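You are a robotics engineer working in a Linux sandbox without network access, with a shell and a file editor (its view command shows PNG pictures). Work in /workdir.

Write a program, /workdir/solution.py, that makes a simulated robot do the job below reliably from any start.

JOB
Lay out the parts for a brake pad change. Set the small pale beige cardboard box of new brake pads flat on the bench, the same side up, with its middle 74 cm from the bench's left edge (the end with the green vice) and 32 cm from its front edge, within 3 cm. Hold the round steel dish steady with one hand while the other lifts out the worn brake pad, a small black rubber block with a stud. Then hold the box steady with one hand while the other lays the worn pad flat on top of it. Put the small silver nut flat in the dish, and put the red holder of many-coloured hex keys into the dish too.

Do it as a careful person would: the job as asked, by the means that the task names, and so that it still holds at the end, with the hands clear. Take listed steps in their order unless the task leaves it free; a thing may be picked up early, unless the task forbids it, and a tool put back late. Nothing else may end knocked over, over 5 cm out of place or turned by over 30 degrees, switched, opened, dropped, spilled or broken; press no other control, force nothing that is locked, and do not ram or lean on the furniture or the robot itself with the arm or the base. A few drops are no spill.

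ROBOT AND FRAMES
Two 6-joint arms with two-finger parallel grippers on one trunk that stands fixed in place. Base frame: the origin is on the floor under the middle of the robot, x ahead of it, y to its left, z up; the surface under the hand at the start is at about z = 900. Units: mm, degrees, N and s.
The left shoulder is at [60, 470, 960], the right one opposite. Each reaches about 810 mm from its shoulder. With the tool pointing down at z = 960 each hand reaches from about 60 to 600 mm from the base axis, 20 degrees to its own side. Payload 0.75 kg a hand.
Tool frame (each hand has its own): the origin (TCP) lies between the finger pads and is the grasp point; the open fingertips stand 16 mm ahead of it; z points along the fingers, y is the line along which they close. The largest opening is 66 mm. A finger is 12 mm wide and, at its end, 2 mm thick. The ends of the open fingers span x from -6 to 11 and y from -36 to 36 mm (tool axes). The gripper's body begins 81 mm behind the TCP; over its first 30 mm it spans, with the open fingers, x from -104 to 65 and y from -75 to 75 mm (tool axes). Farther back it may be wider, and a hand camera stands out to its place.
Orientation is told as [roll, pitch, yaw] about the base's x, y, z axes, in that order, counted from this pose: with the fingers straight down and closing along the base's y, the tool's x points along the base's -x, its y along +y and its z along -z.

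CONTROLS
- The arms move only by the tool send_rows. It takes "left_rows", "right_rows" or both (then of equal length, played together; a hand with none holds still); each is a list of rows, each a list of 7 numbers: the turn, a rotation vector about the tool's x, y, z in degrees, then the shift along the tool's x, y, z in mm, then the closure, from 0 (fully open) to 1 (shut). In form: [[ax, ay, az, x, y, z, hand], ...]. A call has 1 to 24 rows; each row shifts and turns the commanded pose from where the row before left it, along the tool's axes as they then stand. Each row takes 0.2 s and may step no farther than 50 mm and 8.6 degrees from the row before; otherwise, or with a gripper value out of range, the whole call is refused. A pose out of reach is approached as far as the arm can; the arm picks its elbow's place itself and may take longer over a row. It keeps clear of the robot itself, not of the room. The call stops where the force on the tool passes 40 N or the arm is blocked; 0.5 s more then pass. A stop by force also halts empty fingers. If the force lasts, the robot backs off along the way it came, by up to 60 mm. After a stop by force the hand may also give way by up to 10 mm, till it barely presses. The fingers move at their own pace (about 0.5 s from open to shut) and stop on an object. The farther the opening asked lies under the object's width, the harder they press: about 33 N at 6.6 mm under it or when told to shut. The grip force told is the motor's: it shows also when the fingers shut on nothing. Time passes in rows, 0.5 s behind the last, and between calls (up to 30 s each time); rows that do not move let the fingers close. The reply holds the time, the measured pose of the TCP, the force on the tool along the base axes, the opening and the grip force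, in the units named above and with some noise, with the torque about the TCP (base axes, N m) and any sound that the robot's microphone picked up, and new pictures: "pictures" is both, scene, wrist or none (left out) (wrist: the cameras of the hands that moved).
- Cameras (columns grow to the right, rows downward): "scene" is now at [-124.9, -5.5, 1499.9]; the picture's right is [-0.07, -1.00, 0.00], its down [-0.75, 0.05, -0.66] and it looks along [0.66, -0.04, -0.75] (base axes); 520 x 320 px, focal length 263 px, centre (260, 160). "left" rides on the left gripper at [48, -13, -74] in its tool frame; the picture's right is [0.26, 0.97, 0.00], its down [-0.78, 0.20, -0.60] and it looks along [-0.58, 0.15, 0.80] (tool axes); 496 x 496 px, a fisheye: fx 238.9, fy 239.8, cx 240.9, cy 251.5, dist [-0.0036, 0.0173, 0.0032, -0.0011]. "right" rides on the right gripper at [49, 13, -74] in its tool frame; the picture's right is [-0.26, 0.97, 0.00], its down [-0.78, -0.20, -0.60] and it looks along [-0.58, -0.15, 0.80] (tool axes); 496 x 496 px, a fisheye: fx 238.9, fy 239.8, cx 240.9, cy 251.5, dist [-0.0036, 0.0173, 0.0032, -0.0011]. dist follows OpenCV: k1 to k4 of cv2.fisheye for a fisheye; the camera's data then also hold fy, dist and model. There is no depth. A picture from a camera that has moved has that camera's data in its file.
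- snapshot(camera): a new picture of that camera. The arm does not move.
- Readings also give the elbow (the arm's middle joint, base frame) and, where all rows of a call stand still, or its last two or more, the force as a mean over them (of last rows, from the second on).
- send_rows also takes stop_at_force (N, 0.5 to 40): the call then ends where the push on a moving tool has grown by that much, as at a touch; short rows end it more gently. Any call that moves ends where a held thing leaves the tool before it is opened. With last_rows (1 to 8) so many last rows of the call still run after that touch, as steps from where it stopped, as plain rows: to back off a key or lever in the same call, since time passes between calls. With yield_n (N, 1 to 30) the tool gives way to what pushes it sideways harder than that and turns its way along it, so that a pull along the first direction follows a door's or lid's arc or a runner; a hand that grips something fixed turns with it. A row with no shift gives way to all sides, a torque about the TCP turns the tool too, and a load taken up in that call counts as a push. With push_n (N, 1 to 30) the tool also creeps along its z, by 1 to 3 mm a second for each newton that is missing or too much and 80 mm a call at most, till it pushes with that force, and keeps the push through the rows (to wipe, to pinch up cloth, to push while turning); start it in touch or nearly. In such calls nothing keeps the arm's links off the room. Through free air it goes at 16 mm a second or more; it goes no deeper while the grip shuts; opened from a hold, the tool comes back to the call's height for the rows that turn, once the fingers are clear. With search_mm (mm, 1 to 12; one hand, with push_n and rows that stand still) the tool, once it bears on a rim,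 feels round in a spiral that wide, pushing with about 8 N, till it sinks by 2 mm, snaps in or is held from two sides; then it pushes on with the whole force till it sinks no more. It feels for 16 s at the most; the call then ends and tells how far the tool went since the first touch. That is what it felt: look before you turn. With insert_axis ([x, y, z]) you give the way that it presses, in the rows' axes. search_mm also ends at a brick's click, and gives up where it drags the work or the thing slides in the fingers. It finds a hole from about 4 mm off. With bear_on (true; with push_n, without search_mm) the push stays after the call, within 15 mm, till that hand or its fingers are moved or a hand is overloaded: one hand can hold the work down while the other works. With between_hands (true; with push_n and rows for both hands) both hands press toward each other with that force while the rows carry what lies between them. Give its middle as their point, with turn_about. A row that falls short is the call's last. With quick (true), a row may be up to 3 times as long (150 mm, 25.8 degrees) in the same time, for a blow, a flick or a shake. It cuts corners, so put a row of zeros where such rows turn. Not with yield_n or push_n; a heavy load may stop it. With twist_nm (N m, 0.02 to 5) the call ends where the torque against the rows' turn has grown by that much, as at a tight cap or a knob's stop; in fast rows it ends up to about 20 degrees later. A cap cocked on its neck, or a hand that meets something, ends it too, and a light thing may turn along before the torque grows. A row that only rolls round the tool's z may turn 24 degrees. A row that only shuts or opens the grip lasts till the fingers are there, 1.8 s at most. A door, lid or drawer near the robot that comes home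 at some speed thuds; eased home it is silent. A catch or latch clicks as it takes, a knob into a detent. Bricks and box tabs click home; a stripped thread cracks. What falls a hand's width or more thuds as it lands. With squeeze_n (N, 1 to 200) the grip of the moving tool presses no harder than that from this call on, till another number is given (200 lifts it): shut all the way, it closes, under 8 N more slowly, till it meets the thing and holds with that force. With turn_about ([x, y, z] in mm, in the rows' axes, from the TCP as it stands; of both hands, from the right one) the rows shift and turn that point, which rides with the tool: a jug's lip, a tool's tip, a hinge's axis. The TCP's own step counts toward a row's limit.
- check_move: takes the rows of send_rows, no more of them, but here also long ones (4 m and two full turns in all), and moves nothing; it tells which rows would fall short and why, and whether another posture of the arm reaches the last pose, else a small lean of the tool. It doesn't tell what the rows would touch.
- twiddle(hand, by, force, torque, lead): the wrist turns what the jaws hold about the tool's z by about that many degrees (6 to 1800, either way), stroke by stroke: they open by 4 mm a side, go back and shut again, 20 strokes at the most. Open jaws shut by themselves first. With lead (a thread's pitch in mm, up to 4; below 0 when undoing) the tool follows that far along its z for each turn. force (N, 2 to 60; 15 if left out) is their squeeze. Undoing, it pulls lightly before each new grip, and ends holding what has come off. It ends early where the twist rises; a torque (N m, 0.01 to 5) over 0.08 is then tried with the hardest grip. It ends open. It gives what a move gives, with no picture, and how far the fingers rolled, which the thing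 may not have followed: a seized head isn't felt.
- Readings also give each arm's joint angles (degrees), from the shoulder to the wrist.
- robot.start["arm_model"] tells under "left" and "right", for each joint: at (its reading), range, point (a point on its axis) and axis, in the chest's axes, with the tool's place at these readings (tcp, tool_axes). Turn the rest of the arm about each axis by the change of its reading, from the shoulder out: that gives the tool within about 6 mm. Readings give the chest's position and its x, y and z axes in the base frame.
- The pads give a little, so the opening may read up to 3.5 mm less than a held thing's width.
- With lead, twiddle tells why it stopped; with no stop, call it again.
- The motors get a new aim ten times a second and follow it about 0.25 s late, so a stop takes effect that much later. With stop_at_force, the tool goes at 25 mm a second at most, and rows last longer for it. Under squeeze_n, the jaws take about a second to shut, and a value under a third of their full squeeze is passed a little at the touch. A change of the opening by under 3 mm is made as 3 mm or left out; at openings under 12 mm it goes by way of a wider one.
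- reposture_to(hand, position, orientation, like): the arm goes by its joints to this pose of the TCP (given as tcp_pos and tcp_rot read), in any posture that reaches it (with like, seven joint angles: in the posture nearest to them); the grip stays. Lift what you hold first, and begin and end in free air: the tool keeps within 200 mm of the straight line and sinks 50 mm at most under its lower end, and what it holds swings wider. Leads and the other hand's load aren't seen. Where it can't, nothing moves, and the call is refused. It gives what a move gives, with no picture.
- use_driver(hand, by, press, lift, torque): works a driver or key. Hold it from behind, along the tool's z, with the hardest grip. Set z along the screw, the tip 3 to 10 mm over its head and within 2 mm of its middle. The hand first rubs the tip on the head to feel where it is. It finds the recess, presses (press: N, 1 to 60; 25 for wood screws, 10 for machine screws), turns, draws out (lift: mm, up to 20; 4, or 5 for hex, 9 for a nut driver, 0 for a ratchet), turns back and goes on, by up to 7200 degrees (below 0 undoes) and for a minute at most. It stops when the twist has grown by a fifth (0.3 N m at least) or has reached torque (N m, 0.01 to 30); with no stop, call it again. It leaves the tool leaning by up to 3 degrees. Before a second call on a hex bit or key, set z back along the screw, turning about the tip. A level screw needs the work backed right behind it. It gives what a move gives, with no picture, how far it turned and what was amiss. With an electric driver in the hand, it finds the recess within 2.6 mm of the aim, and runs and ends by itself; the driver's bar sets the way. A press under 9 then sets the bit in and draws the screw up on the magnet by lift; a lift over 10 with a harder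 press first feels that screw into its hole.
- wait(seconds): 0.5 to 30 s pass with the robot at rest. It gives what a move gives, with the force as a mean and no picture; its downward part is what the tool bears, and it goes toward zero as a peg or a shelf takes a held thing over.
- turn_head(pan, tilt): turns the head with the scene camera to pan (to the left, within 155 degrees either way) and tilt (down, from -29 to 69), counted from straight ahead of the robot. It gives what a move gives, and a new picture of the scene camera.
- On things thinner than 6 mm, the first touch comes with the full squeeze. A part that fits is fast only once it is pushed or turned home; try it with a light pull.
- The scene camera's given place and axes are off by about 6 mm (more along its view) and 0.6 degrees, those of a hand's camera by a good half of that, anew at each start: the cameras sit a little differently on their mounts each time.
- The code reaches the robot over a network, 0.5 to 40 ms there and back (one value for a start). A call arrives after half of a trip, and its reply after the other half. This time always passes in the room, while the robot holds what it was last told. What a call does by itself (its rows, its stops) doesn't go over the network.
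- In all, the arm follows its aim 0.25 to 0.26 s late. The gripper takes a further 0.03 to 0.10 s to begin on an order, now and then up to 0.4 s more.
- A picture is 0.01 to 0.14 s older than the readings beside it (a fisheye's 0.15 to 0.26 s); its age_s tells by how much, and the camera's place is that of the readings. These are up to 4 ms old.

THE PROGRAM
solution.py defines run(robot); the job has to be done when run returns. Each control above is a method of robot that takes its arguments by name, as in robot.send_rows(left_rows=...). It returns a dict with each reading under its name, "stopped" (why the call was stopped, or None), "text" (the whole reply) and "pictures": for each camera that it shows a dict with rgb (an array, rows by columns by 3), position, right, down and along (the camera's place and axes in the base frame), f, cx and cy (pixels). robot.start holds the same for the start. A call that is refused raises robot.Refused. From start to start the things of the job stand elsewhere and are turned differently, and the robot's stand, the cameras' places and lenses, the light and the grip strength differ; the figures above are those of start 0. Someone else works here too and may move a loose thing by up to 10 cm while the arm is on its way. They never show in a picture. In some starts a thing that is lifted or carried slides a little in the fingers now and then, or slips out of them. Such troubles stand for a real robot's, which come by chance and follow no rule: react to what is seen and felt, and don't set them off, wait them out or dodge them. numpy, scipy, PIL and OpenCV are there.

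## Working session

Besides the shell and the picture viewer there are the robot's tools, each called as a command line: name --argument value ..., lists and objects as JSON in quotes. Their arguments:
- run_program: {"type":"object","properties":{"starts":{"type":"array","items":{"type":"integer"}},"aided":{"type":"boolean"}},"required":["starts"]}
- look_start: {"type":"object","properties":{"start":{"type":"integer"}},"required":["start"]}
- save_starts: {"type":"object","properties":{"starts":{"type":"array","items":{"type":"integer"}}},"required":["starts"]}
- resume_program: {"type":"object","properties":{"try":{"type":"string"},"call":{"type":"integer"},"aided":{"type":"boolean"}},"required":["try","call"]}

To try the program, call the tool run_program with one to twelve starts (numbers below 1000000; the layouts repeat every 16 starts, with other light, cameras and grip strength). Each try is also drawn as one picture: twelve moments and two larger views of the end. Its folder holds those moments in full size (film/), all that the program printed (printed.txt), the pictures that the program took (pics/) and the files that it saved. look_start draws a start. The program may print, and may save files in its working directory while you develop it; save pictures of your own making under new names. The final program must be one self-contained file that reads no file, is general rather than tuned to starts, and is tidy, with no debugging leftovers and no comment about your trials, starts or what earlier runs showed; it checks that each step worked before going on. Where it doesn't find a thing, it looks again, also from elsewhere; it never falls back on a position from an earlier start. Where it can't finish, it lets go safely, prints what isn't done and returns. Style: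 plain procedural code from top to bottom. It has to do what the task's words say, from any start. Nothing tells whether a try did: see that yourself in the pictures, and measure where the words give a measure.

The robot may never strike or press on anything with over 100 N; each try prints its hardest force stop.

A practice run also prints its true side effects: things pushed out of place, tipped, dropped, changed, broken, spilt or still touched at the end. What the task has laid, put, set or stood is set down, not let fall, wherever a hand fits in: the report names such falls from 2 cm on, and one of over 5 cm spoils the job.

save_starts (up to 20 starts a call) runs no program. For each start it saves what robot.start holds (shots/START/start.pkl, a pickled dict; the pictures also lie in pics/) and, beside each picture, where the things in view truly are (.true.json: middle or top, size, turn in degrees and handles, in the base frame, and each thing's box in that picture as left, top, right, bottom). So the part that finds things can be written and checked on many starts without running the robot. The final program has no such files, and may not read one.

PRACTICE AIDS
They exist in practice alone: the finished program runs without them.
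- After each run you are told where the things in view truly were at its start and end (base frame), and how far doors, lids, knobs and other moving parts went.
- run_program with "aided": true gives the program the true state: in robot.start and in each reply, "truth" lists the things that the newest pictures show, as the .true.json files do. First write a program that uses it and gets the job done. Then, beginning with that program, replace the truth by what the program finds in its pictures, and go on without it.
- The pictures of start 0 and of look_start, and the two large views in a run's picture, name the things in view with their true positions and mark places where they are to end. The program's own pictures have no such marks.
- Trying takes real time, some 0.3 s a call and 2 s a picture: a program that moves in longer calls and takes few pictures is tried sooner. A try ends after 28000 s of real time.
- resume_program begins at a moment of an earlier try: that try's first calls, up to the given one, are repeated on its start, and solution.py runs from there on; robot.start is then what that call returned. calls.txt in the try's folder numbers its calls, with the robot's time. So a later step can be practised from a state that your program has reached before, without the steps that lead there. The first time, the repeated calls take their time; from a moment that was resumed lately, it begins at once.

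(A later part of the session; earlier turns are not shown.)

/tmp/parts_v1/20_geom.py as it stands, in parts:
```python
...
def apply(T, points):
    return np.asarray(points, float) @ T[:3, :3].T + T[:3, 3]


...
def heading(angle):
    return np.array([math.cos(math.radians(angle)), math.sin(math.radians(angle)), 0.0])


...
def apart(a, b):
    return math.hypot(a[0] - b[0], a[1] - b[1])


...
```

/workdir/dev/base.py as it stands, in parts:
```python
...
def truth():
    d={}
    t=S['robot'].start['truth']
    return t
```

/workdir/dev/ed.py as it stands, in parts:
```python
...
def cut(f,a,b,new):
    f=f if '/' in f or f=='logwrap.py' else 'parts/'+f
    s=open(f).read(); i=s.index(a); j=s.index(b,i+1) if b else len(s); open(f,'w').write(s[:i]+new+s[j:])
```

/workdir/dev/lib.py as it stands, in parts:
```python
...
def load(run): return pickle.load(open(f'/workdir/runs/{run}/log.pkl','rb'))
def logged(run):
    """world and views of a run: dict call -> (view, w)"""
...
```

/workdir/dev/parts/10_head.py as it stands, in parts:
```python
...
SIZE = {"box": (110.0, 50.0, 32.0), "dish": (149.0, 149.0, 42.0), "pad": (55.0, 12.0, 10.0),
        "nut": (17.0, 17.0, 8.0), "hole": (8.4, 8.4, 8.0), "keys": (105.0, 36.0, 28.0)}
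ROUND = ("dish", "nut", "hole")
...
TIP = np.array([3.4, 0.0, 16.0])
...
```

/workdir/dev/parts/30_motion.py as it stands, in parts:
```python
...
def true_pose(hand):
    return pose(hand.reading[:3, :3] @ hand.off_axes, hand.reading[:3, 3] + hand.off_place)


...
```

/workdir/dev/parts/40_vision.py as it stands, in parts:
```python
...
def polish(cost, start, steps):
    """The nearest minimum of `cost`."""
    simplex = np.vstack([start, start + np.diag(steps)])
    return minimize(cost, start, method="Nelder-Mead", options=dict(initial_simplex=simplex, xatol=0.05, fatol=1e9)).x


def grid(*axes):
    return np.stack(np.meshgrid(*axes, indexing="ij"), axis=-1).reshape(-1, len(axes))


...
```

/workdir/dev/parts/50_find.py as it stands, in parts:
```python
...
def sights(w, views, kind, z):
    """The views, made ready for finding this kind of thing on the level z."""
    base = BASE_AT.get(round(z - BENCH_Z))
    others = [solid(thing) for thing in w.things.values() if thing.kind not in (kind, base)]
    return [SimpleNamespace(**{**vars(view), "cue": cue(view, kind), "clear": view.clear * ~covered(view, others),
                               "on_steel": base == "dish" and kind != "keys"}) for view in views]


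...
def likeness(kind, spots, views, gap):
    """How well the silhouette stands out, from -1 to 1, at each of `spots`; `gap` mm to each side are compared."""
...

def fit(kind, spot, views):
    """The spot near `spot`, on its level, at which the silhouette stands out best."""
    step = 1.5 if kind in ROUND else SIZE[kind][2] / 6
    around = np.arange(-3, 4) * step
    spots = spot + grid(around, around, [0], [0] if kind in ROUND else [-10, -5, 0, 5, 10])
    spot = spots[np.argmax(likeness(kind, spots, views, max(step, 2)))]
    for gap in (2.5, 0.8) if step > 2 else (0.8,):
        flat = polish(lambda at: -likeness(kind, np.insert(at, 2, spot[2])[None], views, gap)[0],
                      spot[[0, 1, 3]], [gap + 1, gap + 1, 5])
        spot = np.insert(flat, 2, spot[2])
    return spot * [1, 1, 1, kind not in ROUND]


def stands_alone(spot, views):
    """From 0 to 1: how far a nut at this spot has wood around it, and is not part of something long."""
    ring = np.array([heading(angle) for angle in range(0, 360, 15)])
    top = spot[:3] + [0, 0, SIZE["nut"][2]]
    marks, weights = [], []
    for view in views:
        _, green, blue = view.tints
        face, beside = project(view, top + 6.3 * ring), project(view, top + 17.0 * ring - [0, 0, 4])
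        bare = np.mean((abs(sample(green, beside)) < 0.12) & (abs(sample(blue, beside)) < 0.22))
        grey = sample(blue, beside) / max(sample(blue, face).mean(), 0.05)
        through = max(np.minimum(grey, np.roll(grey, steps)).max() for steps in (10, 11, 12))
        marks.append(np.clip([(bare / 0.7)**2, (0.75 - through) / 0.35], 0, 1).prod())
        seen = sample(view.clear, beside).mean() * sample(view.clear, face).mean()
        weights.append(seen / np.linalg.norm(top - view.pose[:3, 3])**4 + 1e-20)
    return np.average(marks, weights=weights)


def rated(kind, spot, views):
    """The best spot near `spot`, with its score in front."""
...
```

```bash
cd /workdir/dev; cat parts/60_plan.py parts/70_steps.py
```

```text
# ---------------------------------------------------------------- choosing how to take hold

def lattice(*ranges, spacing=14):
    return grid(*[np.linspace(low, high, math.ceil((high - low) / spacing) + 1) for low, high in ranges])


def gripper_points(opening):
    finger = np.concatenate([FINGER[:4] + part * (FINGER[4:] - FINGER[:4]) for part in np.linspace(0, 1, 10)])
    finger = finger + [0, opening / 2, 0]
    return np.concatenate([finger, finger * [1, -1, 1], *[lattice(*block) for block in GRIPPER_BLOCKS]])


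def thing_points(kind):
    length, width, height = SIZE[kind]
    return lattice((-length / 2, length / 2), (-width / 2, width / 2), (0, height), spacing=8)


def distance_to(thing, points):
    """How far the points are from the thing; of the dish, only the wall counts."""
    local = apply(np.linalg.inv(thing.pose), points)
    size = np.array(SIZE[thing.kind])
    if thing.kind == "dish":
        foot, wall = np.array([DISH_FLOOR_RADIUS + 1, DISH_FLOOR]), np.array([12.5, 27.0])
        off = np.stack([np.hypot(local[..., 0], local[..., 1]), local[..., 2]], axis=-1) - foot
        return np.linalg.norm(off - np.clip(off @ wall / (wall @ wall), -0.5, 1)[..., None] * wall, axis=-1) - 1.5
    beyond = abs(local - [0, 0, size[2] / 2]) - size / 2
    return np.linalg.norm(np.maximum(beyond, 0), axis=-1) + np.minimum(beyond.max(axis=-1), 0)


def clearance(w, points, ignored):
    gaps = [distance_to(thing, points).min(axis=-1) for kind, thing in w.things.items() if kind not in ignored]
    return np.min(gaps, axis=0)


def crowding(gap, wanted):
    return max(0.0, wanted - gap)**2 / wanted + 50 * (gap < 0.15 * wanted)


def awkwardness(w, hand, T, points, ignored):
    """What speaks against this pose: a long reach, a joint near its limit, something close to the gripper."""
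    far = stretch(hand.name, T)
    if far > LONGEST_STRETCH:
        return math.inf
    _, _, _, roll, bend, twist = joints(hand.name, T)
    if not (25 < bend < 120 and abs(roll) < 100 and abs(twist) < 155):
        return math.inf
    body, points = points[:, 2] < -20, apply(T, points)
    cost = max(0.0, far - 560)**2 / 100 + (abs(twist) / 90)**2 + crowding(clearance(w, points, ignored), 14)
    cost += crowding(points[body, 2].min() - BENCH_Z, 18)
    return cost + crowding(WORK_DEPTH + 30 - points[:, 0].max(), 30)


def grip_pose(kind, place, azimuth, tilt, offset):
    """The tool around a thing that lies along `azimuth`, `offset` short of its middle."""
    height = GRIP[kind][0] + 4.5 * math.sin(math.radians(tilt))
    return hand_pose(place - offset * heading(azimuth) + [0, 0, height], azimuth, tilt)


def targets(w, kind):
    """Where the thing may be set down: its place, the way it lies there, and what speaks against that."""
    box, dish = w.things["box"], w.things["dish"]
    floor = dish.place + [0, 0, DISH_FLOOR]
    if kind == "box":
        return [(w.goal, azimuth, abs(wrap(azimuth - 90, 180)) / 10) for azimuth in range(0, 360, 5)]
    if kind == "pad":
        right = heading(wrap(box.yaw + 90, 180) - 90)
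        return [(box.place + shift * right + [0, 0, SIZE["box"][2]], azimuth,
                 abs(wrap(azimuth - box.yaw, 180)) / 15 + abs(shift - 15) / 5)
                for shift in (15, 20, 25) for azimuth in range(0, 180, 5)]
    if kind == "nut":
        across = bearing(SHOULDER["right"], floor) + 90
        return [(floor + 41 * heading(side), azimuth, abs(wrap(side - across, 180)) / 15)
                for side in range(0, 360, 30) for azimuth in range(0, 360, 20)]
    body = thing_points(kind)
    gaps = {azimuth: distance_to(w.things["nut"], apply(pose(turn("z", azimuth), floor), body)).min()
            for azimuth in range(0, 360, 5)}
    return [(floor, azimuth, crowding(gap, 14)) for azimuth, gap in gaps.items()]


def plan_set_down(w, hand, kind, tilt, offset, places):
    """The cheapest cost, tool pose and place for setting down a thing that is held so."""
    points = gripper_points(min(SIZE[kind][1] + RELEASE_GAP, FULL_OPENING))
    ignored = [kind, "box"] if kind == "pad" else [kind]
    best = (math.inf, None, None)
    for lean in (0, 4, 8, 12) if kind == "pad" else (0,):
        for place, azimuth, cost in sorted(places, key=lambda each: each[2]):
            if cost + lean < best[0]:
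                T = grip_pose(kind, place, azimuth, tilt + lean, offset)
                cost += lean + awkwardness(w, hand, T, points, ignored)
                best = min(best, (cost, T, place), key=lambda each: each[0])
    return best


def plan_grip(w, kind):
    """The best way to take the thing, with a view to setting it down."""
    thing, (_, opening, squeeze, tilts, offsets) = w.things[kind], GRIP[kind]
    azimuths = range(0, 360, 15) if kind == "nut" else (thing.yaw, thing.yaw + 180)
    points, places = gripper_points(opening), targets(w, kind)
    ignored = [kind, "box"] if thing.place[2] > BENCH_Z + DISH_FLOOR else [kind]
    plans = []
    for name, tilt, offset in itertools.product(["right"] if kind == "pad" else SIDE, tilts, offsets):
        hand = w.hands[name]
        poses = [grip_pose(kind, thing.place, azimuth, tilt, offset) for azimuth in azimuths]
        costs = [awkwardness(w, hand, T, points, ignored) for T in poses]
        cost = min(costs) + offset / 6 + abs(tilt - 20) / 15
        if cost < min([plan.cost for plan in plans], default=math.inf):
            cost += plan_set_down(w, hand, kind, tilt, offset, places)[0]
            plans.append(SimpleNamespace(
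                cost=cost, hand=hand, kind=kind, opening=opening, squeeze=squeeze, tilt=tilt, offset=offset,
                grip=np.linalg.inv(thing.pose) @ poses[int(np.argmin(costs))]))
    return cheapest(plans, kind)


def plan_hold(w, kind, work):
    """The best way for the left hand to steady the dish or the box while the right one is at the pose `work`."""
    thing, hand = w.things[kind], w.hands["left"]
    if kind == "dish":
        opening, squeeze = 34.0, 8
        poses = [hand_pose(thing.place + 69 * heading(side) + [0, 0, 31], side + 180, 20, roll)
                 for side in range(60, 220, 10) for roll in (90, -90)]
    else:
        opening, squeeze = FULL_OPENING, 12
        along = wrap(thing.yaw + 90, 180) - 90
        poses = [grip_pose(kind, thing.place, along, tilt, 40) for tilt in range(25, 50, 4)]
    points = gripper_points(opening)
    other = cKDTree(np.concatenate([apply(raised(work, lift), gripper_points(30)) for lift in (0, 25, 50)]))
    plans = [SimpleNamespace(
        cost=awkwardness(w, hand, T, points, [kind, "pad"]) + crowding(other.query(apply(T, points))[0].min(), 60),
        hand=hand, kind=kind, opening=opening, squeeze=squeeze, grip=np.linalg.inv(thing.pose) @ T) for T in poses]
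    return cheapest(plans, kind)


def cheapest(plans, kind):
    best = min(plans, key=lambda plan: plan.cost, default=None)
    if best is None or best.cost > 150:
        raise Trouble(f"no hand can get at the {kind}")
    return best


# ---------------------------------------------------------------- ways across the bench

def within_reach(hand, T):
    """The pose, drawn toward the shoulder if it is too far."""
    wrist = T[:3, 3] - WRIST_TO_TCP * T[:3, 2] - SHOULDER[hand.name]
    most = math.sqrt((LONGEST_STRETCH + 1)**2 - wrist[2]**2)
    return shifted(T, wrist * [1, 1, 0] * min(0.0, most / math.hypot(*wrist[:2]) - 1))


def way_across(hand, A, B, bulge=0.0):
    """Poses from A to B that turn the hand the way its wrist allows; `bulge` bends the way sideways."""
    def twist(T):
        ahead = bearing(SHOULDER[hand.name], T[:3, 3])
        return ahead + wrap(bearing([0, 0], T[:2, 1]) - 90 - ahead)

    spin = twist(B) - twist(A)
    lean = Rotation.from_matrix(A[:3, :3].T @ turn("z", -spin) @ B[:3, :3]).as_rotvec()
    start, end = apply(A, TIP), apply(B, TIP)
    aside = bulge * heading(bearing(start, end) + 90)
    count = math.ceil(max((np.linalg.norm(end - start) + abs(bulge)) / 12, abs(spin) / 5, 1))
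    way = []
    for part in np.linspace(0, 1, count + 1):
        axes = turn("z", spin * part) @ A[:3, :3] @ Rotation.from_rotvec(lean * part).as_matrix()
        way.append(pose(axes, start + (end - start) * part + aside * math.sin(math.pi * part) - axes @ TIP))
    return way


def low_way(w, hand, goal):
    """A way for what the hand holds to just above `goal`: as low as the things on the bench allow."""
    kind, start = hand.load.kind, true_pose(hand)
    load = apply(np.linalg.inv(hand.load.grip), thing_points(kind))
    points = np.concatenate([gripper_points(hand.width), load])
    choices = []
    for bulge in (0, 50, -50, 100, -100):
        way = way_across(hand, start, goal, bulge)
        heights = []
        for T in way:
            cloud = apply(T, load)
            under = cloud[:, 2].min()
            levels = np.arange(ground(w, cloud.mean(axis=0)) + CARRY_HEIGHT, BENCH_Z + 90, 4)
            clouds = apply(T, points) + (levels - under)[:, None, None] * [0, 0, 1]
            clear = np.append(clearance(w, clouds, [kind])[:-1] > 11, True)
            heights.append(T[2, 3] + levels[np.argmax(clear)] - under)
        heights = [max(heights[max(0, k - 2):k + 3]) for k in range(len(way))]
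        way = [raised(T, height - T[2, 3]) for T, height in zip(way, heights)]
        off_bench = any(apply(T, TIP) @ w.inward < min(w.front + 50, apply(start, TIP) @ w.inward - 1) for T in way)
        too_far = any(stretch(hand.name, T) > LONGEST_STRETCH for T in way)
        cost = np.mean(heights) + abs(bulge) / 25 + (1000 if bulge and (off_bench or too_far) else 0)
        choices.append((cost, [within_reach(hand, T) for T in way]))
    return min(choices, key=lambda each: each[0])[1]


# ---------------------------------------------------------------- looking

def hand_picture(w, hand):
    take_all_readings(w, w.robot.wait(seconds=0.5))
    view = new_view(w.robot.snapshot(camera=hand.name)["pictures"][hand.name])
    view.pose = true_pose(hand) @ hand.mount
    view.clear = unhidden(w, hand, view)
    view.tints = tints(view)
    return view


def learn_offset(hand, reading, view):
    tool = view.pose @ np.linalg.inv(hand.mount)
    hand.off_axes, hand.off_place = reading[:3, :3].T @ tool[:3, :3], tool[:3, 3] - reading[:3, 3]
    hand.fixed_at = reading


def look(w, hand):
    """A picture of the hand's camera. It also sets right where the hand is thought to be."""
    view = hand_picture(w, hand)
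    if hand.load:
        w.things[hand.load.kind] = held_thing(hand)
    without_things(view, w.things.values())
    fresh = (np.linalg.norm(hand.reading[:3, 3] - hand.fixed_at[:3, 3]) < 70
             and angle_between(hand.reading, hand.fixed_at) < 15)
    if locate(view, w.grain, (9,) if fresh else (36, 12, 6)):
        learn_offset(hand, hand.reading, view)
    return view


def survey(w):
    """Map the bench, measure its edges, and find the things."""
    for hand in w.hands.values():
        hand.mount = camera_mount(hand, w.robot.start["pictures"][hand.name])
    for hand in w.hands.values():
        park(w, hand, 550)
    head_views = [new_view(w.robot.turn_head(pan=pan, tilt=50)["pictures"]["scene"]) for pan in (-5, 25)]
    hand_views, last = [], {}
    for hand in w.hands.values():
        for tip, azimuth, tilt in SURVEY[hand.name]:
            travel(w, hand, hand_pose(tip, azimuth, tilt))
            hand_views.append(hand_picture(w, hand))
            last[hand.name] = (hand.reading, hand_views[-1])
        park(w, hand)
    head_views, hand_views = map_bench(head_views, hand_views)
    for name, (reading, view) in last.items():
        learn_offset(w.hands[name], reading, view)

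    outward, front = find_edge(hand_views, 180 + np.arange(-8, 8.1, 0.25))
    leftward, left = find_edge(hand_views, [outward - 90])
    w.inward, w.front = -heading(outward), -front
    w.goal = w.inward * (w.front + GOAL_FROM_FRONT) + heading(leftward) * (left - GOAL_FROM_LEFT) + [0, 0, BENCH_Z]

    for kind in ("dish", "box", "keys", "pad", "nut"):
        thing = find(w, kind, hand_views, w.things["dish"].place if kind == "pad" else None, 60)
        if thing:
            w.things[kind] = thing
    for view in head_views + hand_views:
        without_things(view, w.things.values())
    w.grain = blend([grain_of(view) for view in head_views + hand_views])


def search(w, kind):
    """Look for the thing from one place after another, the nearest to where it last was first."""
    last = w.things.pop(kind, None)
    near = last.place if last else w.goal
    posts = [(hand, hand_pose((x, SIDE[hand.name] * y, 1040), -SIDE[hand.name] * azimuth, tilt))
             for hand in w.hands.values() if not hand.grip for x, y, azimuth, tilt in SEARCH_POSTS]
    for hand, T in sorted(posts, key=lambda post: apart(near, apply(post[1], [0, 0, 150]))):
        make_room(w, hand)
        set_opening(w, hand, FULL_OPENING)
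        travel(w, hand, T)
        thing = find(w, kind, [look(w, hand)])
        if thing:
            w.things[kind] = thing
            return
    raise Trouble(f"the {kind} is nowhere to be seen")


def relocate(w, hand, kind):
    """See where the thing has come to lie: first from where the hand is, then from elsewhere."""
    set_opening(w, hand, FULL_OPENING)
    if not update(w, kind, look(w, hand)):
        search(w, kind)


def update(w, kind, view):
    """Note where the view shows the thing. False if it does not show it."""
    old = w.things[kind]
    new = recognise(w, old, view) or find(w, kind, [view], old.place)
    if new:
        w.things[kind] = new_thing(kind, *new.place, old.yaw + wrap(new.yaw - old.yaw, 180))
    return new is not None


# ---------------------------------------------------------------- handling

def travel(w, hand, T):
    """Take the empty hand to T, above all the things."""
    ends = [raised(end, max(0.0, TRAVEL_Z - apply(end, TIP)[2])) for end in (true_pose(hand), T)]
    way = [within_reach(hand, each) for each in way_across(hand, *ends)[::3] + [ends[1], T]]
    for _ in range(3):
        if drive(w, hand, way, 40):
            return
        nearest = min(range(len(way)), key=lambda k: np.linalg.norm(miss(hand, way[k])))
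        way = way[nearest:]
    raise Trouble(f"the {hand.name} arm is held up")


def park(w, hand, aside=430):
    travel(w, hand, hand_pose((300, SIDE[hand.name] * aside, 1090)))


def make_room(w, hand):
    """Park the other hand, unless it has something to hold."""
    for other in w.hands.values():
        if other is not hand and not other.grip and abs(other.reading[1, 3]) < 400:
            park(w, other)


def held_thing(hand):
    T = true_pose(hand) @ np.linalg.inv(hand.load.grip)
    return new_thing(hand.load.kind, *T[:3, 3], bearing([0, 0], T[:2, 0]))


def close_in(w, plan):
    """Bring the open fingers around the thing, looking at each stage. False if it is not where it was."""
    hand, kind = plan.hand, plan.kind
    make_room(w, hand)
    planned = w.things[kind]
    T = planned.pose @ plan.grip
    over = planned.place[2] + SIZE[kind][2] - apply(T, TIP)[2]
    travel(w, hand, within_reach(hand, raised(T, over + 50)))
    set_opening(w, hand, plan.opening)
    for lift in (over + 14, 3):
        if not update(w, kind, look(w, hand)):
            rise(w, hand)
            relocate(w, hand, kind)
            return False
        thing = w.things[kind]
        if apart(thing.place, planned.place) > 12 or abs(thing.yaw - planned.yaw) > 8:
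            rise(w, hand)
            return False
        T = thing.pose @ plan.grip
        settle(w, hand, within_reach(hand, raised(T, lift)))
    recognise(w, w.things[kind], look(w, hand))
    if drive(w, hand, [raised(T, -2.5 if kind in ("pad", "nut") else 0)], 4, touching=True):
        return True
    rise(w, hand)
    return False


def rise(w, hand, by=55):
    top = min(by, TRAVEL_Z - apply(true_pose(hand), TIP)[2])
    if top > 0:
        drive(w, hand, [within_reach(hand, raised(true_pose(hand), lift)) for lift in (top / 4, top / 2, top)], 10)


def holds(hand, kind):
    """Whether the fingers are as far apart as the thing is wide."""
    return hand.width < 8 if kind == "dish" else -5 < hand.width - SIZE[kind][1] < 4


def let_go(w, hand):
    """Open the fingers, no wider than there is room for, and draw the hand up."""
    if hand.grip:
        kind = hand.grip.kind
        set_opening(w, hand, min(hand.grip.opening, SIZE[kind][1] + RELEASE_GAP) if hand.load else hand.grip.opening)
        if hand.load:
            thing = held_thing(hand)
            w.things.pop(kind)
            w.things[kind] = new_thing(kind, *thing.place[:2], ground(w, thing.place), thing.yaw)
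        hand.grip = hand.load = None
        rise(w, hand)


def take_hold(w, kind, work=None):
    """Grip the thing: to lift it or, with the other hand's pose `work` given, to steady it."""
    for _ in range(8):
        if kind not in w.things:
            search(w, kind)
        plan = plan_grip(w, kind) if work is None else plan_hold(w, kind, work)
        hand = plan.hand
        if close_in(w, plan):
            hand.grip = plan
            set_opening(w, hand, 0, plan.squeeze)
            if holds(hand, kind):
                return hand
            let_go(w, hand)
    raise Trouble(f"the {kind} could not be gripped")


def pick_up(w, kind):
    hand = take_hold(w, kind)
    hand.load = hand.grip
    w.lifted.add(kind)
    return hand


def carry(w, hand, T):
    """Carry the load to just above the pose T. False if it slips out on the way."""
    for _ in range(4):
        arrived = drive(w, hand, low_way(w, hand, T), 14)
        w.things[hand.load.kind] = held_thing(hand)
        if arrived and holds(hand, hand.load.kind):
            return True
        set_opening(w, hand, 0, hand.load.squeeze)
        if not holds(hand, hand.load.kind):
            return False
    raise Trouble(f"the {hand.name} arm is held up")


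def set_down(w, hand):
    """Carry the load to its place and lower it till it stands. False if it slips out before that."""
    plan, kind = hand.load, hand.load.kind
    _, T, place = plan_set_down(w, hand, kind, plan.tilt, plan.offset, targets(w, kind))
    if T is None:
        raise Trouble(f"the place for the {kind} is out of reach")
    if not carry(w, hand, T):
        return False
    look(w, hand)
    settle(w, hand, within_reach(hand, raised(T, max(9, miss(hand, T)[2] - 8))))
    settle(w, hand, raised(T, 9))
    if holds(hand, kind):
        drive(w, hand, [raised(T, -4)], 3, touching=True)
    return holds(hand, kind)


# ---------------------------------------------------------------- the job

def lies_right(w, kind):
    """Whether the thing was last seen where it is to end."""
    if kind not in w.things or kind not in w.lifted:
        return False
    place = w.things[kind].place
    if kind == "box":
        return apart(place, w.goal) < 10
    if kind == "pad":
        along, across, up = abs(apply(np.linalg.inv(w.things["box"].pose), place))
        return along < 35 and across < 12 and up == SIZE["box"][2]
    off_middle = apart(place, w.things["dish"].place)
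    return place[2] == BENCH_Z + DISH_FLOOR and (30 < off_middle < 55 if kind == "nut" else off_middle < 15)


def move(w, kind):
    """Take the thing to its place. True if the hand set it down there."""
    hand = pick_up(w, kind)
    kept = set_down(w, hand)
    let_go(w, hand)
    relocate(w, hand, kind)
    return kept


def waiting_pose(w, hand):
    """Where the right hand can keep the pad, out of the dish, while the left goes over to the box."""
    plan, dish = hand.load, w.things["dish"]
    points = np.concatenate([gripper_points(hand.width), apply(np.linalg.inv(plan.grip), thing_points("pad"))])
    poses = [(grip_pose("pad", dish.place + far * heading(side) + [0, 0, CARRY_HEIGHT], azimuth, plan.tilt, plan.offset),
              abs(side) / 30 + far / 20)
             for side in range(-150, -9, 20) for far in (115, 135) for azimuth in (50, 70, 90)]
    return min(poses, key=lambda each: each[1] + awkwardness(w, hand, each[0], points, ["pad"]))[0]


def move_pad(w, kind):
    """The same for the pad, with the left hand steadying first the dish and then the box."""
    left = w.hands["left"]
    if kind not in w.things:
        search(w, kind)
    if w.things[kind].place[2] == BENCH_Z + DISH_FLOOR:
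        take_hold(w, "dish", w.things[kind].pose @ plan_grip(w, kind).grip)
    hand = pick_up(w, kind)
    kept = carry(w, hand, waiting_pose(w, hand))
    let_go(w, left)
    if kept:
        take_hold(w, "box", plan_set_down(w, hand, kind, hand.load.tilt, hand.load.offset, targets(w, kind))[1])
        kept = set_down(w, hand)
    let_go(w, hand)
    let_go(w, left)
    relocate(w, hand, kind)
    return kept


def run(robot):
    w = SimpleNamespace(robot=robot, hands={name: new_hand(name, robot.start) for name in SIDE}, things={},
                        lifted=set())
    survey(w)
    for kind, step in (("box", move), ("pad", move_pad), ("nut", move), ("keys", move)):
        for _ in range(5):
            if step(w, kind) and lies_right(w, kind):
                break
        else:
            raise Trouble(f"the {kind} does not come to lie at its place")
    for hand in w.hands.values():
        park(w, hand)
```

```bash
cd /workdir/dev; cat logwrap.py lib.py ed.py tr.sh g5.py d1.py; ls; ls /workdir /workdir/runs 2>/dev/null | head -50
```

```text
import pickle as _pickle, time as _time, traceback as _tb
np.set_printoptions(suppress=True,linewidth=200,precision=1)
_NAME={'box':'brake pad box','dish':'steel parts dish','pad':'worn brake block','nut':'nut','keys':'hex key set'}
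_out=open('trace.txt','w'); _depth=[0]; _L=[None]; _truth={}; _views=[]
def _p(*a): print(f'{len(_L[0].log)-1:4d}','  '*_depth[0],*a,file=_out,flush=True)
class _Log:
    def __init__(s,robot):
        s._r=robot; s.start=robot.start; s.Refused=robot.Refused; s.log=[('start',{},robot.start)]
    def __getattr__(s,n):
        f=getattr(s._r,n)
        def g(**kw):
            r=f(**kw); s.log.append((n,kw,r))
            if r.get('pictures') and r.get('truth'):
                _truth.clear()
                for t in r['truth']: _truth[t['name']]=t
            if r.get('stopped'): _p('!! STOP',n,r['stopped'][:200])
            for l in r['text'].split('\n'):
                if 'as far as' in l or 'sound' in l or 'heard' in l: _p('!!',l[:260])
            return r
        return g
def _desc(t):
    if t is None: return 'None'
    s='%s %.1f %.1f %.1f yaw %.1f'%(t.kind,*t.place,t.yaw); q=_truth.get(_NAME[t.kind])
    if q: s+=' | true %s yaw %s tilt %s z %s'%(q['centre'][:2],q['yaw'],q.get('tilt'),q.get('foot_top_z'))
    return s
def _tip(T):
    z=T[:3,2]; return '%s az %.0f tilt %.0f tw %.0f'%(apply(T,TIP),math.degrees(math.atan2(z[1],z[0])),math.degrees(math.acos(-z[2])),bearing([0,0],T[:2,1])-90)
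def _wrap(name,pre=None,post=None):
    if name not in globals(): return
    f=globals()[name]
    def g(*a,**k):
        if pre: _p(name,pre(*a,**k)); _depth[0]+=1
        n=len(_L[0].log); t=_time.process_time()
        try: r=f(*a,**k)
        finally:
            if pre: _depth[0]-=1
        if post:
            s=post(r,len(_L[0].log)-n,*a,**k); t=_time.process_time()-t
            if s is not None: _p(name,'->',s,'(%.0fs)'%t if t>2.5 else '')
        return r
    globals()[name]=g
_sc=[0]
_wrap('rated',None,lambda r,n,*a:_sc.__setitem__(0,r[0]))
_wrap('recognise',None,lambda r,n,w,t,*a:'%.2f %s'%(_sc[0],_desc(r) if r else 'no '+_desc(t)))
_wrap('find',None,lambda r,n,w,kind,*a,**k:'%s %s %s'%(kind,np.round([x[0]*100 for x in w.found[:3]]),_desc(r)))
_loc=[0]
_wrap('locate',None,lambda r,n,*a:_loc.__setitem__(0,r))
def _looked(v,n,w,h):
    _views.append((len(_L[0].log)-1,h.name,v.pose,h.mount,h.width,dict(w.things),dict(_truth),{k:SimpleNamespace(name=k,reading=x.reading,off_axes=x.off_axes,off_place=x.off_place,width=x.width,load=x.load and (x.load.kind,x.load.grip)) for k,x in w.hands.items()}))
    return '%s %s off %s %s tip %s'%(h.name,'' if _loc[0] else 'NOT LOCATED',h.off_place,Rotation.from_matrix(h.off_axes).as_rotvec(degrees=True),apply(true_pose(h),TIP))
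_wrap('look',None,_looked)
_wrap('settle',None,lambda r,n,w,h,T:'%d calls miss %s stretch %.0f'%(n,miss(h,T),stretch(h.name,T)))
_wrap('drive',None,lambda r,n,w,h,path,*a,**k:'touch miss %s F %s'%(miss(h,path[-1]),_L[0].log[-1][2][h.name+'_contact_force']) if k.get('touching') else None)
_wrap('set_opening',None,lambda r,n,w,h,width,*a:'%s %.0f: %.1f force %s'%(h.name,width,h.width,_L[0].log[-1][2].get(h.name+'_grip_force')) if n else None)
for _n in ('plan_grip','plan_hold'): _wrap(_n,None,lambda r,n,w,kind,*a:'%s %s cost %.1f %s offset %s'%(kind,r.hand.name,r.cost,_tip(w.things[kind].pose@r.grip),getattr(r,'offset','')))
_wrap('carry',lambda w,h,T:_tip(T),lambda r,n,w,h,T:'%s width %.1f tip %s'%(r,h.width,apply(true_pose(h),TIP)))
_wrap('map_bench',None,lambda r,n,*a:'%d %d'%(len(r[0]),len(r[1])))
_wrap('find_edge',None,lambda r,n,*a:np.array(r))
_wrap('survey',lambda w:'',lambda r,n,w:'goal %s'%w.goal)
_wrap('close_in',lambda w,p:p.kind,lambda r,n,*a:None if r else 'False')
_wrap('set_down',lambda w,h,*a:h.load.kind,lambda r,n,*a:r)
_wrap('let_go',lambda w,h,*a:h.name+' '+(h.grip.kind if h.grip else '-'))
_wrap('search',lambda w,k,*a:k)
_wrap('relocate',lambda w,h,k,*a:k)
_wrap('lies_right',None,lambda r,n,w,k:(k,r))
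_moves=[]; _drive=drive
def drive(w,h,path,*a,**k):
    q0=joints(h.name,h.reading); c0=joints(h.name,h.command); lag={s:v.copy() for s,v in h.lag.items()}
    r=_drive(w,h,path,*a,**k)
    _moves.append(dict(call=len(_L[0].log)-1,hand=h.name,q0=q0,c0=c0,path=[joints(h.name,as_read(h,T)) for T in path],q=joints(h.name,h.reading),c=joints(h.name,h.command),lag=lag,ok=r,touch=k.get('touching'),load=h.load and h.load.kind,miss=miss(h,path[-1])))
    return r
_pics=[]
_wrap('hand_picture',None,lambda v,n,w,h:_pics.append((len(_L[0].log)-1,h.name,v,h.mount,h.width,dict(_truth))) if not hasattr(w,'grain') else None)
_w=[None]
_wrap('take_all_readings',None,lambda r,n,w,*a:_w.__setitem__(0,w))
_run=run
def run(robot):
    L=_L[0]=_Log(robot)
    try: _run(L)
    except Exception as e: _p(_tb.format_exc()); print('CRASH',repr(e)[:100])
    finally:
        _pickle.dump(L.log,open('log.pkl','wb'))
        w=_w[0]; _pickle.dump((_views,getattr(w,'grain',None),getattr(w,'inward',None),getattr(w,'front',None)),open('views.pkl','wb'))
        _pickle.dump([(c,n,v.pose,m,wd,t) for c,n,v,m,wd,t in _pics],open('survey.pkl','wb')); _pickle.dump(_moves,open('moves.pkl','wb')); _out.close()
import glob, pickle
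_src=''.join(open(f).read() for f in sorted(glob.glob('/workdir/dev/parts/*.py')))
exec(compile(_src,'solution','exec'))
np.set_printoptions(suppress=True,linewidth=200,precision=2)
def load(run): return pickle.load(open(f'/workdir/runs/{run}/log.pkl','rb'))
def logged(run):
    """world and views of a run: dict call -> (view, w)"""
    L=load(run); V,grain,inward,front=pickle.load(open(f'/workdir/runs/{run}/views.pkl','rb'))
    out={}
    for call,name,P,mount,width,things,truth,*rest in V:
        v=new_view(L[call][2]['pictures'][name]); v.pose=P
        hands=rest[0] if rest else None
        w=SimpleNamespace(things=dict(things),grain=grain,inward=inward,front=front,hands=hands,truth=truth,lifted=set(SIZE))
        if not hands:
            T=P@np.linalg.inv(mount); w.hands={name:SimpleNamespace(name=name,reading=T,off_axes=np.eye(3),off_place=np.zeros(3),width=width)}
        h=w.hands[name]; h.mount=mount; v.clear=unhidden(w,h,v); v.tints=tints(v)
        out[call]=(v,w,h)
    return out
def draw(v,things,scale=2,cols=((0,255,0),(255,0,255),(0,255,255),(255,255,0),(255,0,0))):
    im=cv2.resize(np.clip(255*(v.rgb/255)**0.7,0,255).astype(np.uint8),None,fx=scale,fy=scale,interpolation=cv2.INTER_CUBIC)
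    for t,c in zip(things,cols*5):
        if t is None: continue
        pts,_=outlines(t.kind,np.append(t.place,t.yaw)[None],v.pose[:3,3])
        for p in project(v,pts[0]): cv2.circle(im,tuple(np.int32((p+.5)*scale-.5)),1,c,-1)
    return im
def save(name,im): cv2.imwrite(name,im[...,::-1])
def sub(f,a,b,n=1):
    f=f if '/' in f or f=='logwrap.py' else 'parts/'+f
    s=open(f).read(); assert s.count(a)>=1,(f,a); open(f,'w').write(s.replace(a,b) if n==0 else s.replace(a,b,n))
def cut(f,a,b,new):
    f=f if '/' in f or f=='logwrap.py' else 'parts/'+f
    s=open(f).read(); i=s.index(a); j=s.index(b,i+1) if b else len(s); open(f,'w').write(s[:i]+new+s[j:])
# tr.sh run from to
awk -v a=${2:-0} -v b=${3:-9999} '$1+0>=a && $1+0<=b && $1 ~ /^[0-9]+$/' /workdir/runs/$1/trace.txt | sed -E 's/ 900.0 yaw/ yaw/; s/ tilt 0 z.*//; s/\.0([],| ])/\1/g; s/ +/ /g; s/ -> / /; s/\[ /[/g; s/recognise/rec/; s/set_opening/open/; s/NOT LOCATED/NL/' | cut -c1-${W:-170}
from lib import *
import sys
ims=[]
for run in ('011_start0','012_start4','012_start5'):
    V=logged(run); n=0
    for c,(v,w,h) in V.items():
        t=w.things.get('keys'); q=w.truth.get('hex key set')
        if not t or h.load or not q: continue
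        tip=apply(true_pose(h),TIP)
        if apart(tip,t.place)>25 : continue
        if run=='012_start4' and c>185: continue
        r=sights(w,[v],'keys',t.place[2]); s=rated('keys',np.append(t.place,t.yaw),r)
        im=draw(v,[new_thing('keys',*s[1:])],1)[:300,50:425].copy()
        cv2.putText(im,'%s %d %.2f %s'%(run[9:],c,s[0],np.round(np.array(s[1:3])-q['centre'][:2])),(2,290),0,.5,(0,255,255)); ims.append(im)
ims=ims[:12]
while len(ims)%4: ims.append(0*ims[0])
save('/tmp/m.png',np.vstack([np.hstack(ims[i:i+4]) for i in range(0,len(ims),4)]))
from lib import *
import json,time
NAME={'box':'brake pad box','dish':'steel parts dish','pad':'worn brake block','nut':'nut','keys':'hex key set'}
def world(s):
    T={}
    for q in (s,s+16):
      for c in ('scene','left','right'):
        for t in json.load(open(f'../shots/{q}/pics/000_{c}.true.json'))['things']: T[t['name']]=t
    w=SimpleNamespace(hands={n:SimpleNamespace(name=n) for n in SIDE},things={},inward=np.array([1.,0,0]),front=250)
    d=T[NAME['dish']]['centre']
    for k in ('box','dish','nut','keys'): t=T[NAME[k]]; w.things[k]=new_thing(k,*t['centre'][:2],900.,0 if k in STEEL else t['yaw'])
    w.things['pad']=new_thing('pad',*d[:2],914.,-90); w.goal=np.array([555,d[1]+80,900.])
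    return w
def tip(h,T):
    z=T[:3,2]; return 'az%.0f t%.0f s%.0f'%(math.degrees(math.atan2(z[1],z[0])),math.degrees(math.acos(-z[2])),stretch(h.name,T))
if __name__=='__main__':
  for s in range(16):
    w=world(s); out=[s]; t0=time.time()
    for k in ('box','pad','nut','keys'):
        p=plan_grip(w,k); G=w.things[k].pose@p.grip
        if k=='pad': h=plan_hold(w,'dish',G); out.append('| hold %.0f %s'%(h.cost,tip(h.hand,w.things['dish'].pose@h.grip)))
        c,T,pl=plan_set_down(w,p.hand,k,p.tilt,p.offset,targets(w,k))
        out.append('| %s %s %.0f o%d %s > %s'%(k,p.hand.name[0],p.cost,p.offset,tip(p.hand,G),tip(p.hand,T)))
        if k=='pad': h=plan_hold(w,'box',T); out.append('| hold %.0f %s'%(h.cost,tip(h.hand,w.things['box'].pose@h.grip)))
        Q=T@np.linalg.inv(p.grip); w.things[k]=new_thing(k,*pl,bearing([0,0],Q[:2,0]))
    print(*out,round(time.time()-t0),flush=True)
a1.py
a2.py
a3.py
a4.py
a5.py
a6.py
a7.py
a8.py
a9.py
b1.py
b2.py
base.py
build.sh
c1.py
c2.py
c3.py
c4.py
c5.py
d1.py
e1.py
e2.py
e3.py
e4.py
e5.py
ed.py
f1.py
f2.py
f3.py
g1.py
g2.py
g3.py
g4.py
g5.py
h1.py
h2.py
hull.npz
lib.py
logwrap.py
mont.py
parts
runfind.sh
tr.sh
vis0.py
vis1.py
/workdir:
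__pycache__
dev
pics
runs
shots
solution.py
start0

/workdir/runs:
002_start8
003_start14
004_start0
005_start0
007_start1
007_start18
007_start35
008_start10
008_start12
008_start13
008_start14
008_start15
008_start2
008_start20
008_start27
008_start5
008_start7
008_start8
008_start9
009_start2
009_start5
010_start0
011_start0
012_start1
012_start2
012_start3
012_start4
012_start5
012_start6
```

```bash
cd /workdir; ls runs/011_start0 runs/011_start0/film; cat runs/011_start0/printed.txt | head; ls start0/pics
```

```text
runs/011_start0:
calls.txt
film
film.png
log.pkl
moves.pkl
pics
printed.txt
solution.py
trace.txt
views.pkl

runs/011_start0/film:
00_0s.png
01_11s.png
02_38s.png
03_87s.png
04_112s.png
05_134s.png
06_166s.png
07_199s.png
08_238s.png
09_281s.png
10_349s.png
11_400s.png
000_left.json
000_left.png
000_right.json
000_right.png
000_scene.json
000_scene.png
```

View /workdir/start0/pics/000_scene.png

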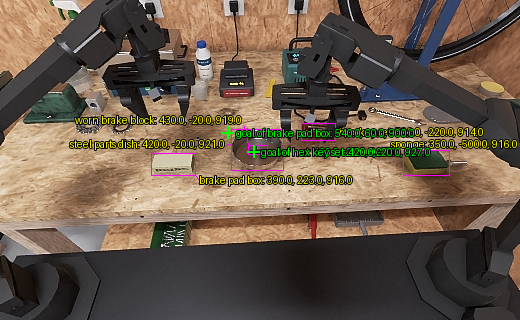

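```bash
cd /workdir/dev; python3 - <<'E'
from ed import *
cut('50_find.py','def fit(kind','def stands_alone','''def fit(kind, spot, views):
    """The spot near `spot`, on its level, at which the silhouette stands out best."""
    def best_of(spots, gap):
        return spots[np.argmax(likeness(kind, spots, views, gap))]

    def polished(spot, gap):
        flat = polish(lambda at: -likeness(kind, np.insert(at, 2, spot[2])[None], views, gap)[0],
                      spot[[0, 1, 3]], [gap + 1, gap + 1, 5])
        return np.insert(flat, 2, spot[2])

    step = 1.5 if kind in ROUND else SIZE[kind][2] / 6
    around = np.arange(-3, 4) * step
    spot = best_of(spot + grid(around, around, [0], [0] if kind in ROUND else [-10, -5, 0, 5, 10]), max(step, 2))
    if step > 2:
        spot = polished(spot, 2.5)
        spot = best_of(spot + np.outer(np.arange(-27, 28), np.append(heading(spot[3]), 0)), 1.5)
    return polished(spot, 0.8) * [1, 1, 1, kind not in ROUND]


''')
E
cat > g6.py <<'E'
from lib import *
import sys
for run in ('011_start0','012_start4','012_start5'):
    V=logged(run)
    for c,(v,w,h) in V.items():
        t=w.things.get('keys'); q=w.truth.get('hex key set')
        if not t or h.load or not q: continue
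        if run=='012_start4' and c>185: continue
        tip=apply(true_pose(h),TIP)
        if apart(tip,t.place)>25 : continue
        r=sights(w,[v],'keys',t.place[2]); out=[]
        for d in (-15,0,15):
            s=rated('keys',np.append(q['centre'][:2],[t.place[2],t.yaw])+np.append(d*heading(t.yaw),0),r)
            e=np.append(np.array(s[1:3])-q['centre'][:2],0)
            out.append('%.2f %5.1f %5.1f |'%(s[0],e@heading(t.yaw),e@heading(t.yaw+90)))
        print(run,c,'z %.0f'%(tip[2]-t.place[2]),t.place[2],*out)
E
python3 g6.py
```

```text
011_start0 171 z 84 900.0 0.85  -4.8  -4.9 | 0.85  -4.8  -4.9 | 0.85  -4.7  -4.9 |
011_start0 178 z 41 900.0 0.77  -3.6  -4.8 | 0.78  -3.6  -4.8 | 0.73   3.0  -4.9 |
011_start0 181 z 15 900.0 0.85  -4.2  -4.7 | 0.89  -6.6  -4.5 | 0.89  -6.7  -4.5 |
011_start0 200 z 71 914.0 0.89   2.4  -3.7 | 0.89   2.5  -3.7 | 0.89   2.5  -3.6 |
012_start4 153 z 79 900.0 0.62   3.0  -0.1 | 0.62   3.0  -0.0 | 0.62   3.0  -0.0 |
012_start4 160 z 38 900.0 0.81  -0.7   1.5 | 0.81  -1.1   1.4 | 0.81  -1.2   1.4 |
012_start4 164 z 16 900.0 0.77  -0.7   1.9 | 0.71  -0.6   1.2 | 0.77  -0.4   1.8 |
012_start4 180 z 68 914.0 0.88  -1.0  -1.5 | 0.88  -1.0  -1.5 | 0.88  -1.0  -1.5 |
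012_start4 184 z 93 914.0 0.70 -26.5  -1.9 | 0.83   2.8  -1.8 | 0.88  -1.2  -1.8 |
012_start5 154 z 75 900.0 0.80   0.8  -2.1 | 0.80   0.8  -2.1 | 0.80   0.8  -2.1 |
012_start5 160 z 43 900.0 0.77  -0.1  -1.2 | 0.77   0.3  -1.2 | 0.77  -0.0  -1.2 |
012_start5 164 z 14 900.0 0.73   0.0  -1.2 | 0.73   0.0  -1.2 | 0.73   0.0  -1.2 |
012_start5 181 z 66 914.0 0.88   0.4   0.8 | 0.88   0.4   0.8 | 0.88   0.4   0.8 |
```

```bash
cd /workdir/dev; sed -i 's/np.arange(-27, 28)/np.arange(-36, 37)/' parts/50_find.py; cat h1.py; python3 h1.py 011 012 2>&1 | tail -30; cat > i1.py <<'E'
from lib import *
import json
NAME={'box':'brake pad box','dish':'steel parts dish','pad':'worn brake block','nut':'nut','keys':'hex key set'}
for s in range(16):
    T={}
    for q in (s,s+16):
      for c in ('scene','left','right'):
        for t in json.load(open(f'../shots/{q}/pics/000_{c}.true.json'))['things']: T[t['name']]=t
    print(s,*['%s %.0f,%.0f/%.0f'%(k,*T[n]['centre'][:2],T[n]['yaw']) if n in T else k+' -' for k,n in NAME.items()])
E
python3 i1.py
```

```text
from lib import *
import sys
D=[]
for ri,f in enumerate(sorted(sum([glob.glob('/workdir/runs/%s*/moves.pkl'%a) for a in sys.argv[1:]],[]))):
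    for m in pickle.load(open(f,'rb')):
        if not m['ok'] or m['touch'] or np.linalg.norm(m['miss'])>18: continue
        qs=np.array([m['q0']]+m['path']); q=m['q']
        for j in range(6):
            d=wrap(np.diff(qs[:,j])); run=0
            for x in d[::-1]:
                if run and np.sign(x)!=np.sign(run) and abs(x)>0.05: break
                run+=x
            if abs(run)>1.2 and (len(d)>1 and abs(run)>2 or abs(wrap(q[j]-m['q0'][j]))>0.6):
                T=from_joints(m['hand'],q); reach=UPPER_ARM*math.cos(math.radians(q[1]))+FOREARM*math.cos(math.radians(q[1]-q[2]))
                D.append((ri*2+(m['hand']=='left'),j,np.sign(run),wrap(m['c']-q)[j],reach-450,{'box':1,'keys':1}.get(m['load'],0),len(m['path'])>1,m['lag'][int(np.sign(run))][j]))
D=np.array(D)
for j in range(6):
  for s in (1,-1):
    d=D[(D[:,1]==j)&(D[:,2]==s)]; A=np.c_[np.ones(len(d)),d[:,4]/100,d[:,5],d[:,6]]
    c=np.linalg.lstsq(A,d[:,3],rcond=None)[0]; r=d[:,3]-A@c
    per=[r[d[:,0]==k].mean() for k in set(d[:,0])]; r2=r-np.array([r[d[:,0]==k].mean() for k in d[:,0]])
    print(j,s,len(d),'const,reach/100,load,long',c,'sd %.2f between %.2f within %.2f | now %.2f'%(r.std(),np.std(per),r2.std(),np.sqrt(((d[:,3]-d[:,7])**2).mean())))
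0 1 93 const,reach/100,load,long [ 0.13  0.36 -0.13 -0.06] sd 0.40 between 0.25 within 0.31 | now 0.47
0 -1 76 const,reach/100,load,long [-0.2  -0.42  0.39  0.04] sd 0.43 between 0.27 within 0.35 | now 0.61
1 1 104 const,reach/100,load,long [1.45 0.48 0.39 0.15] sd 0.25 between 0.12 within 0.22 | now 0.69
1 -1 204 const,reach/100,load,long [-0.51  0.16 -0.14  0.11] sd 0.33 between 0.18 within 0.29 | now 0.35
2 1 229 const,reach/100,load,long [ 0.37  0.12 -0.15 -0.01] sd 0.34 between 0.13 within 0.32 | now 0.42
2 -1 142 const,reach/100,load,long [-0.17  0.24 -0.54 -0.22] sd 0.55 between 0.29 within 0.49 | now 0.56
3 1 92 const,reach/100,load,long [ 0.    0.22 -0.06  0.08] sd 0.47 between 0.31 within 0.32 | now 0.48
3 -1 125 const,reach/100,load,long [ 0.04 -0.13 -0.25 -0.04] sd 0.39 between 0.37 within 0.33 | now 0.37
4 1 141 const,reach/100,load,long [ 0.04 -0.12  0.2   0.02] sd 0.36 between 0.15 within 0.33 | now 0.39
4 -1 226 const,reach/100,load,long [-0.43 -0.11  0.2   0.01] sd 0.29 between 0.10 within 0.27 | now 0.34
5 1 174 const,reach/100,load,long [0.07 0.14 0.07 0.03] sd 0.44 between 0.22 within 0.39 | now 0.43
5 -1 137 const,reach/100,load,long [-0.01 -0.19 -0.05 -0.01] sd 0.44 between 0.24 within 0.36 | now 0.49
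0 box 390,223/-90 dish 420,-20/-90 pad 430,-20/-90 nut 504,166/13 keys 502,-220/77
1 box 407,255/-90 dish 420,-20/-90 pad 430,-20/-90 nut 279,145/128 keys 496,-186/106
2 box 416,183/-90 dish 420,-20/-90 pad 430,-20/-90 nut 318,112/-26 keys 502,-174/36
3 box 433,306/-90 dish 420,-20/-90 pad 430,-20/-90 nut 294,96/53 keys 510,-130/0
4 box 486,219/-90 dish 420,-20/-90 pad 430,-20/-90 nut 312,210/53 keys 510,-174/-65
5 box 470,136/-90 dish 420,-20/-90 pad 430,-20/-90 nut 274,102/11 keys 496,-220/-78
6 box 414,165/-90 dish 420,-20/-90 pad 430,-20/-90 nut 311,150/141 keys 495,-208/-16
7 box 418,176/-90 dish 420,-20/-90 pad 430,-20/-90 nut 368,80/116 keys 511,-218/58
8 box 482,218/-90 dish 420,-120/-90 pad 430,-120/-90 nut 382,19/32 keys 543,-199/-99
9 box 411,129/-90 dish 420,-20/-90 pad 430,-20/-90 nut 337,190/-145 keys 501,-251/131
10 box 400,173/-90 dish 420,-20/-90 pad 430,-20/-90 nut 458,145/-141 keys 508,-210/99
11 box 486,216/-90 dish 420,-20/-90 pad 430,-20/-90 nut 340,190/171 keys 510,-130/0
12 box 424,170/-90 dish 420,-20/-90 pad 430,-20/-90 nut 487,228/117 keys 502,-175/-116
13 box 432,218/-90 dish 420,-20/-90 pad 430,-20/-90 nut 394,80/-114 keys 510,-130/0
14 box 480,192/-90 dish 420,30/-90 pad 430,30/-90 nut 429,144/-39 keys 510,-80/0
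15 box 380,213/-90 dish 420,-20/-90 pad 430,-20/-90 nut 512,148/107 keys 510,-130/0
```

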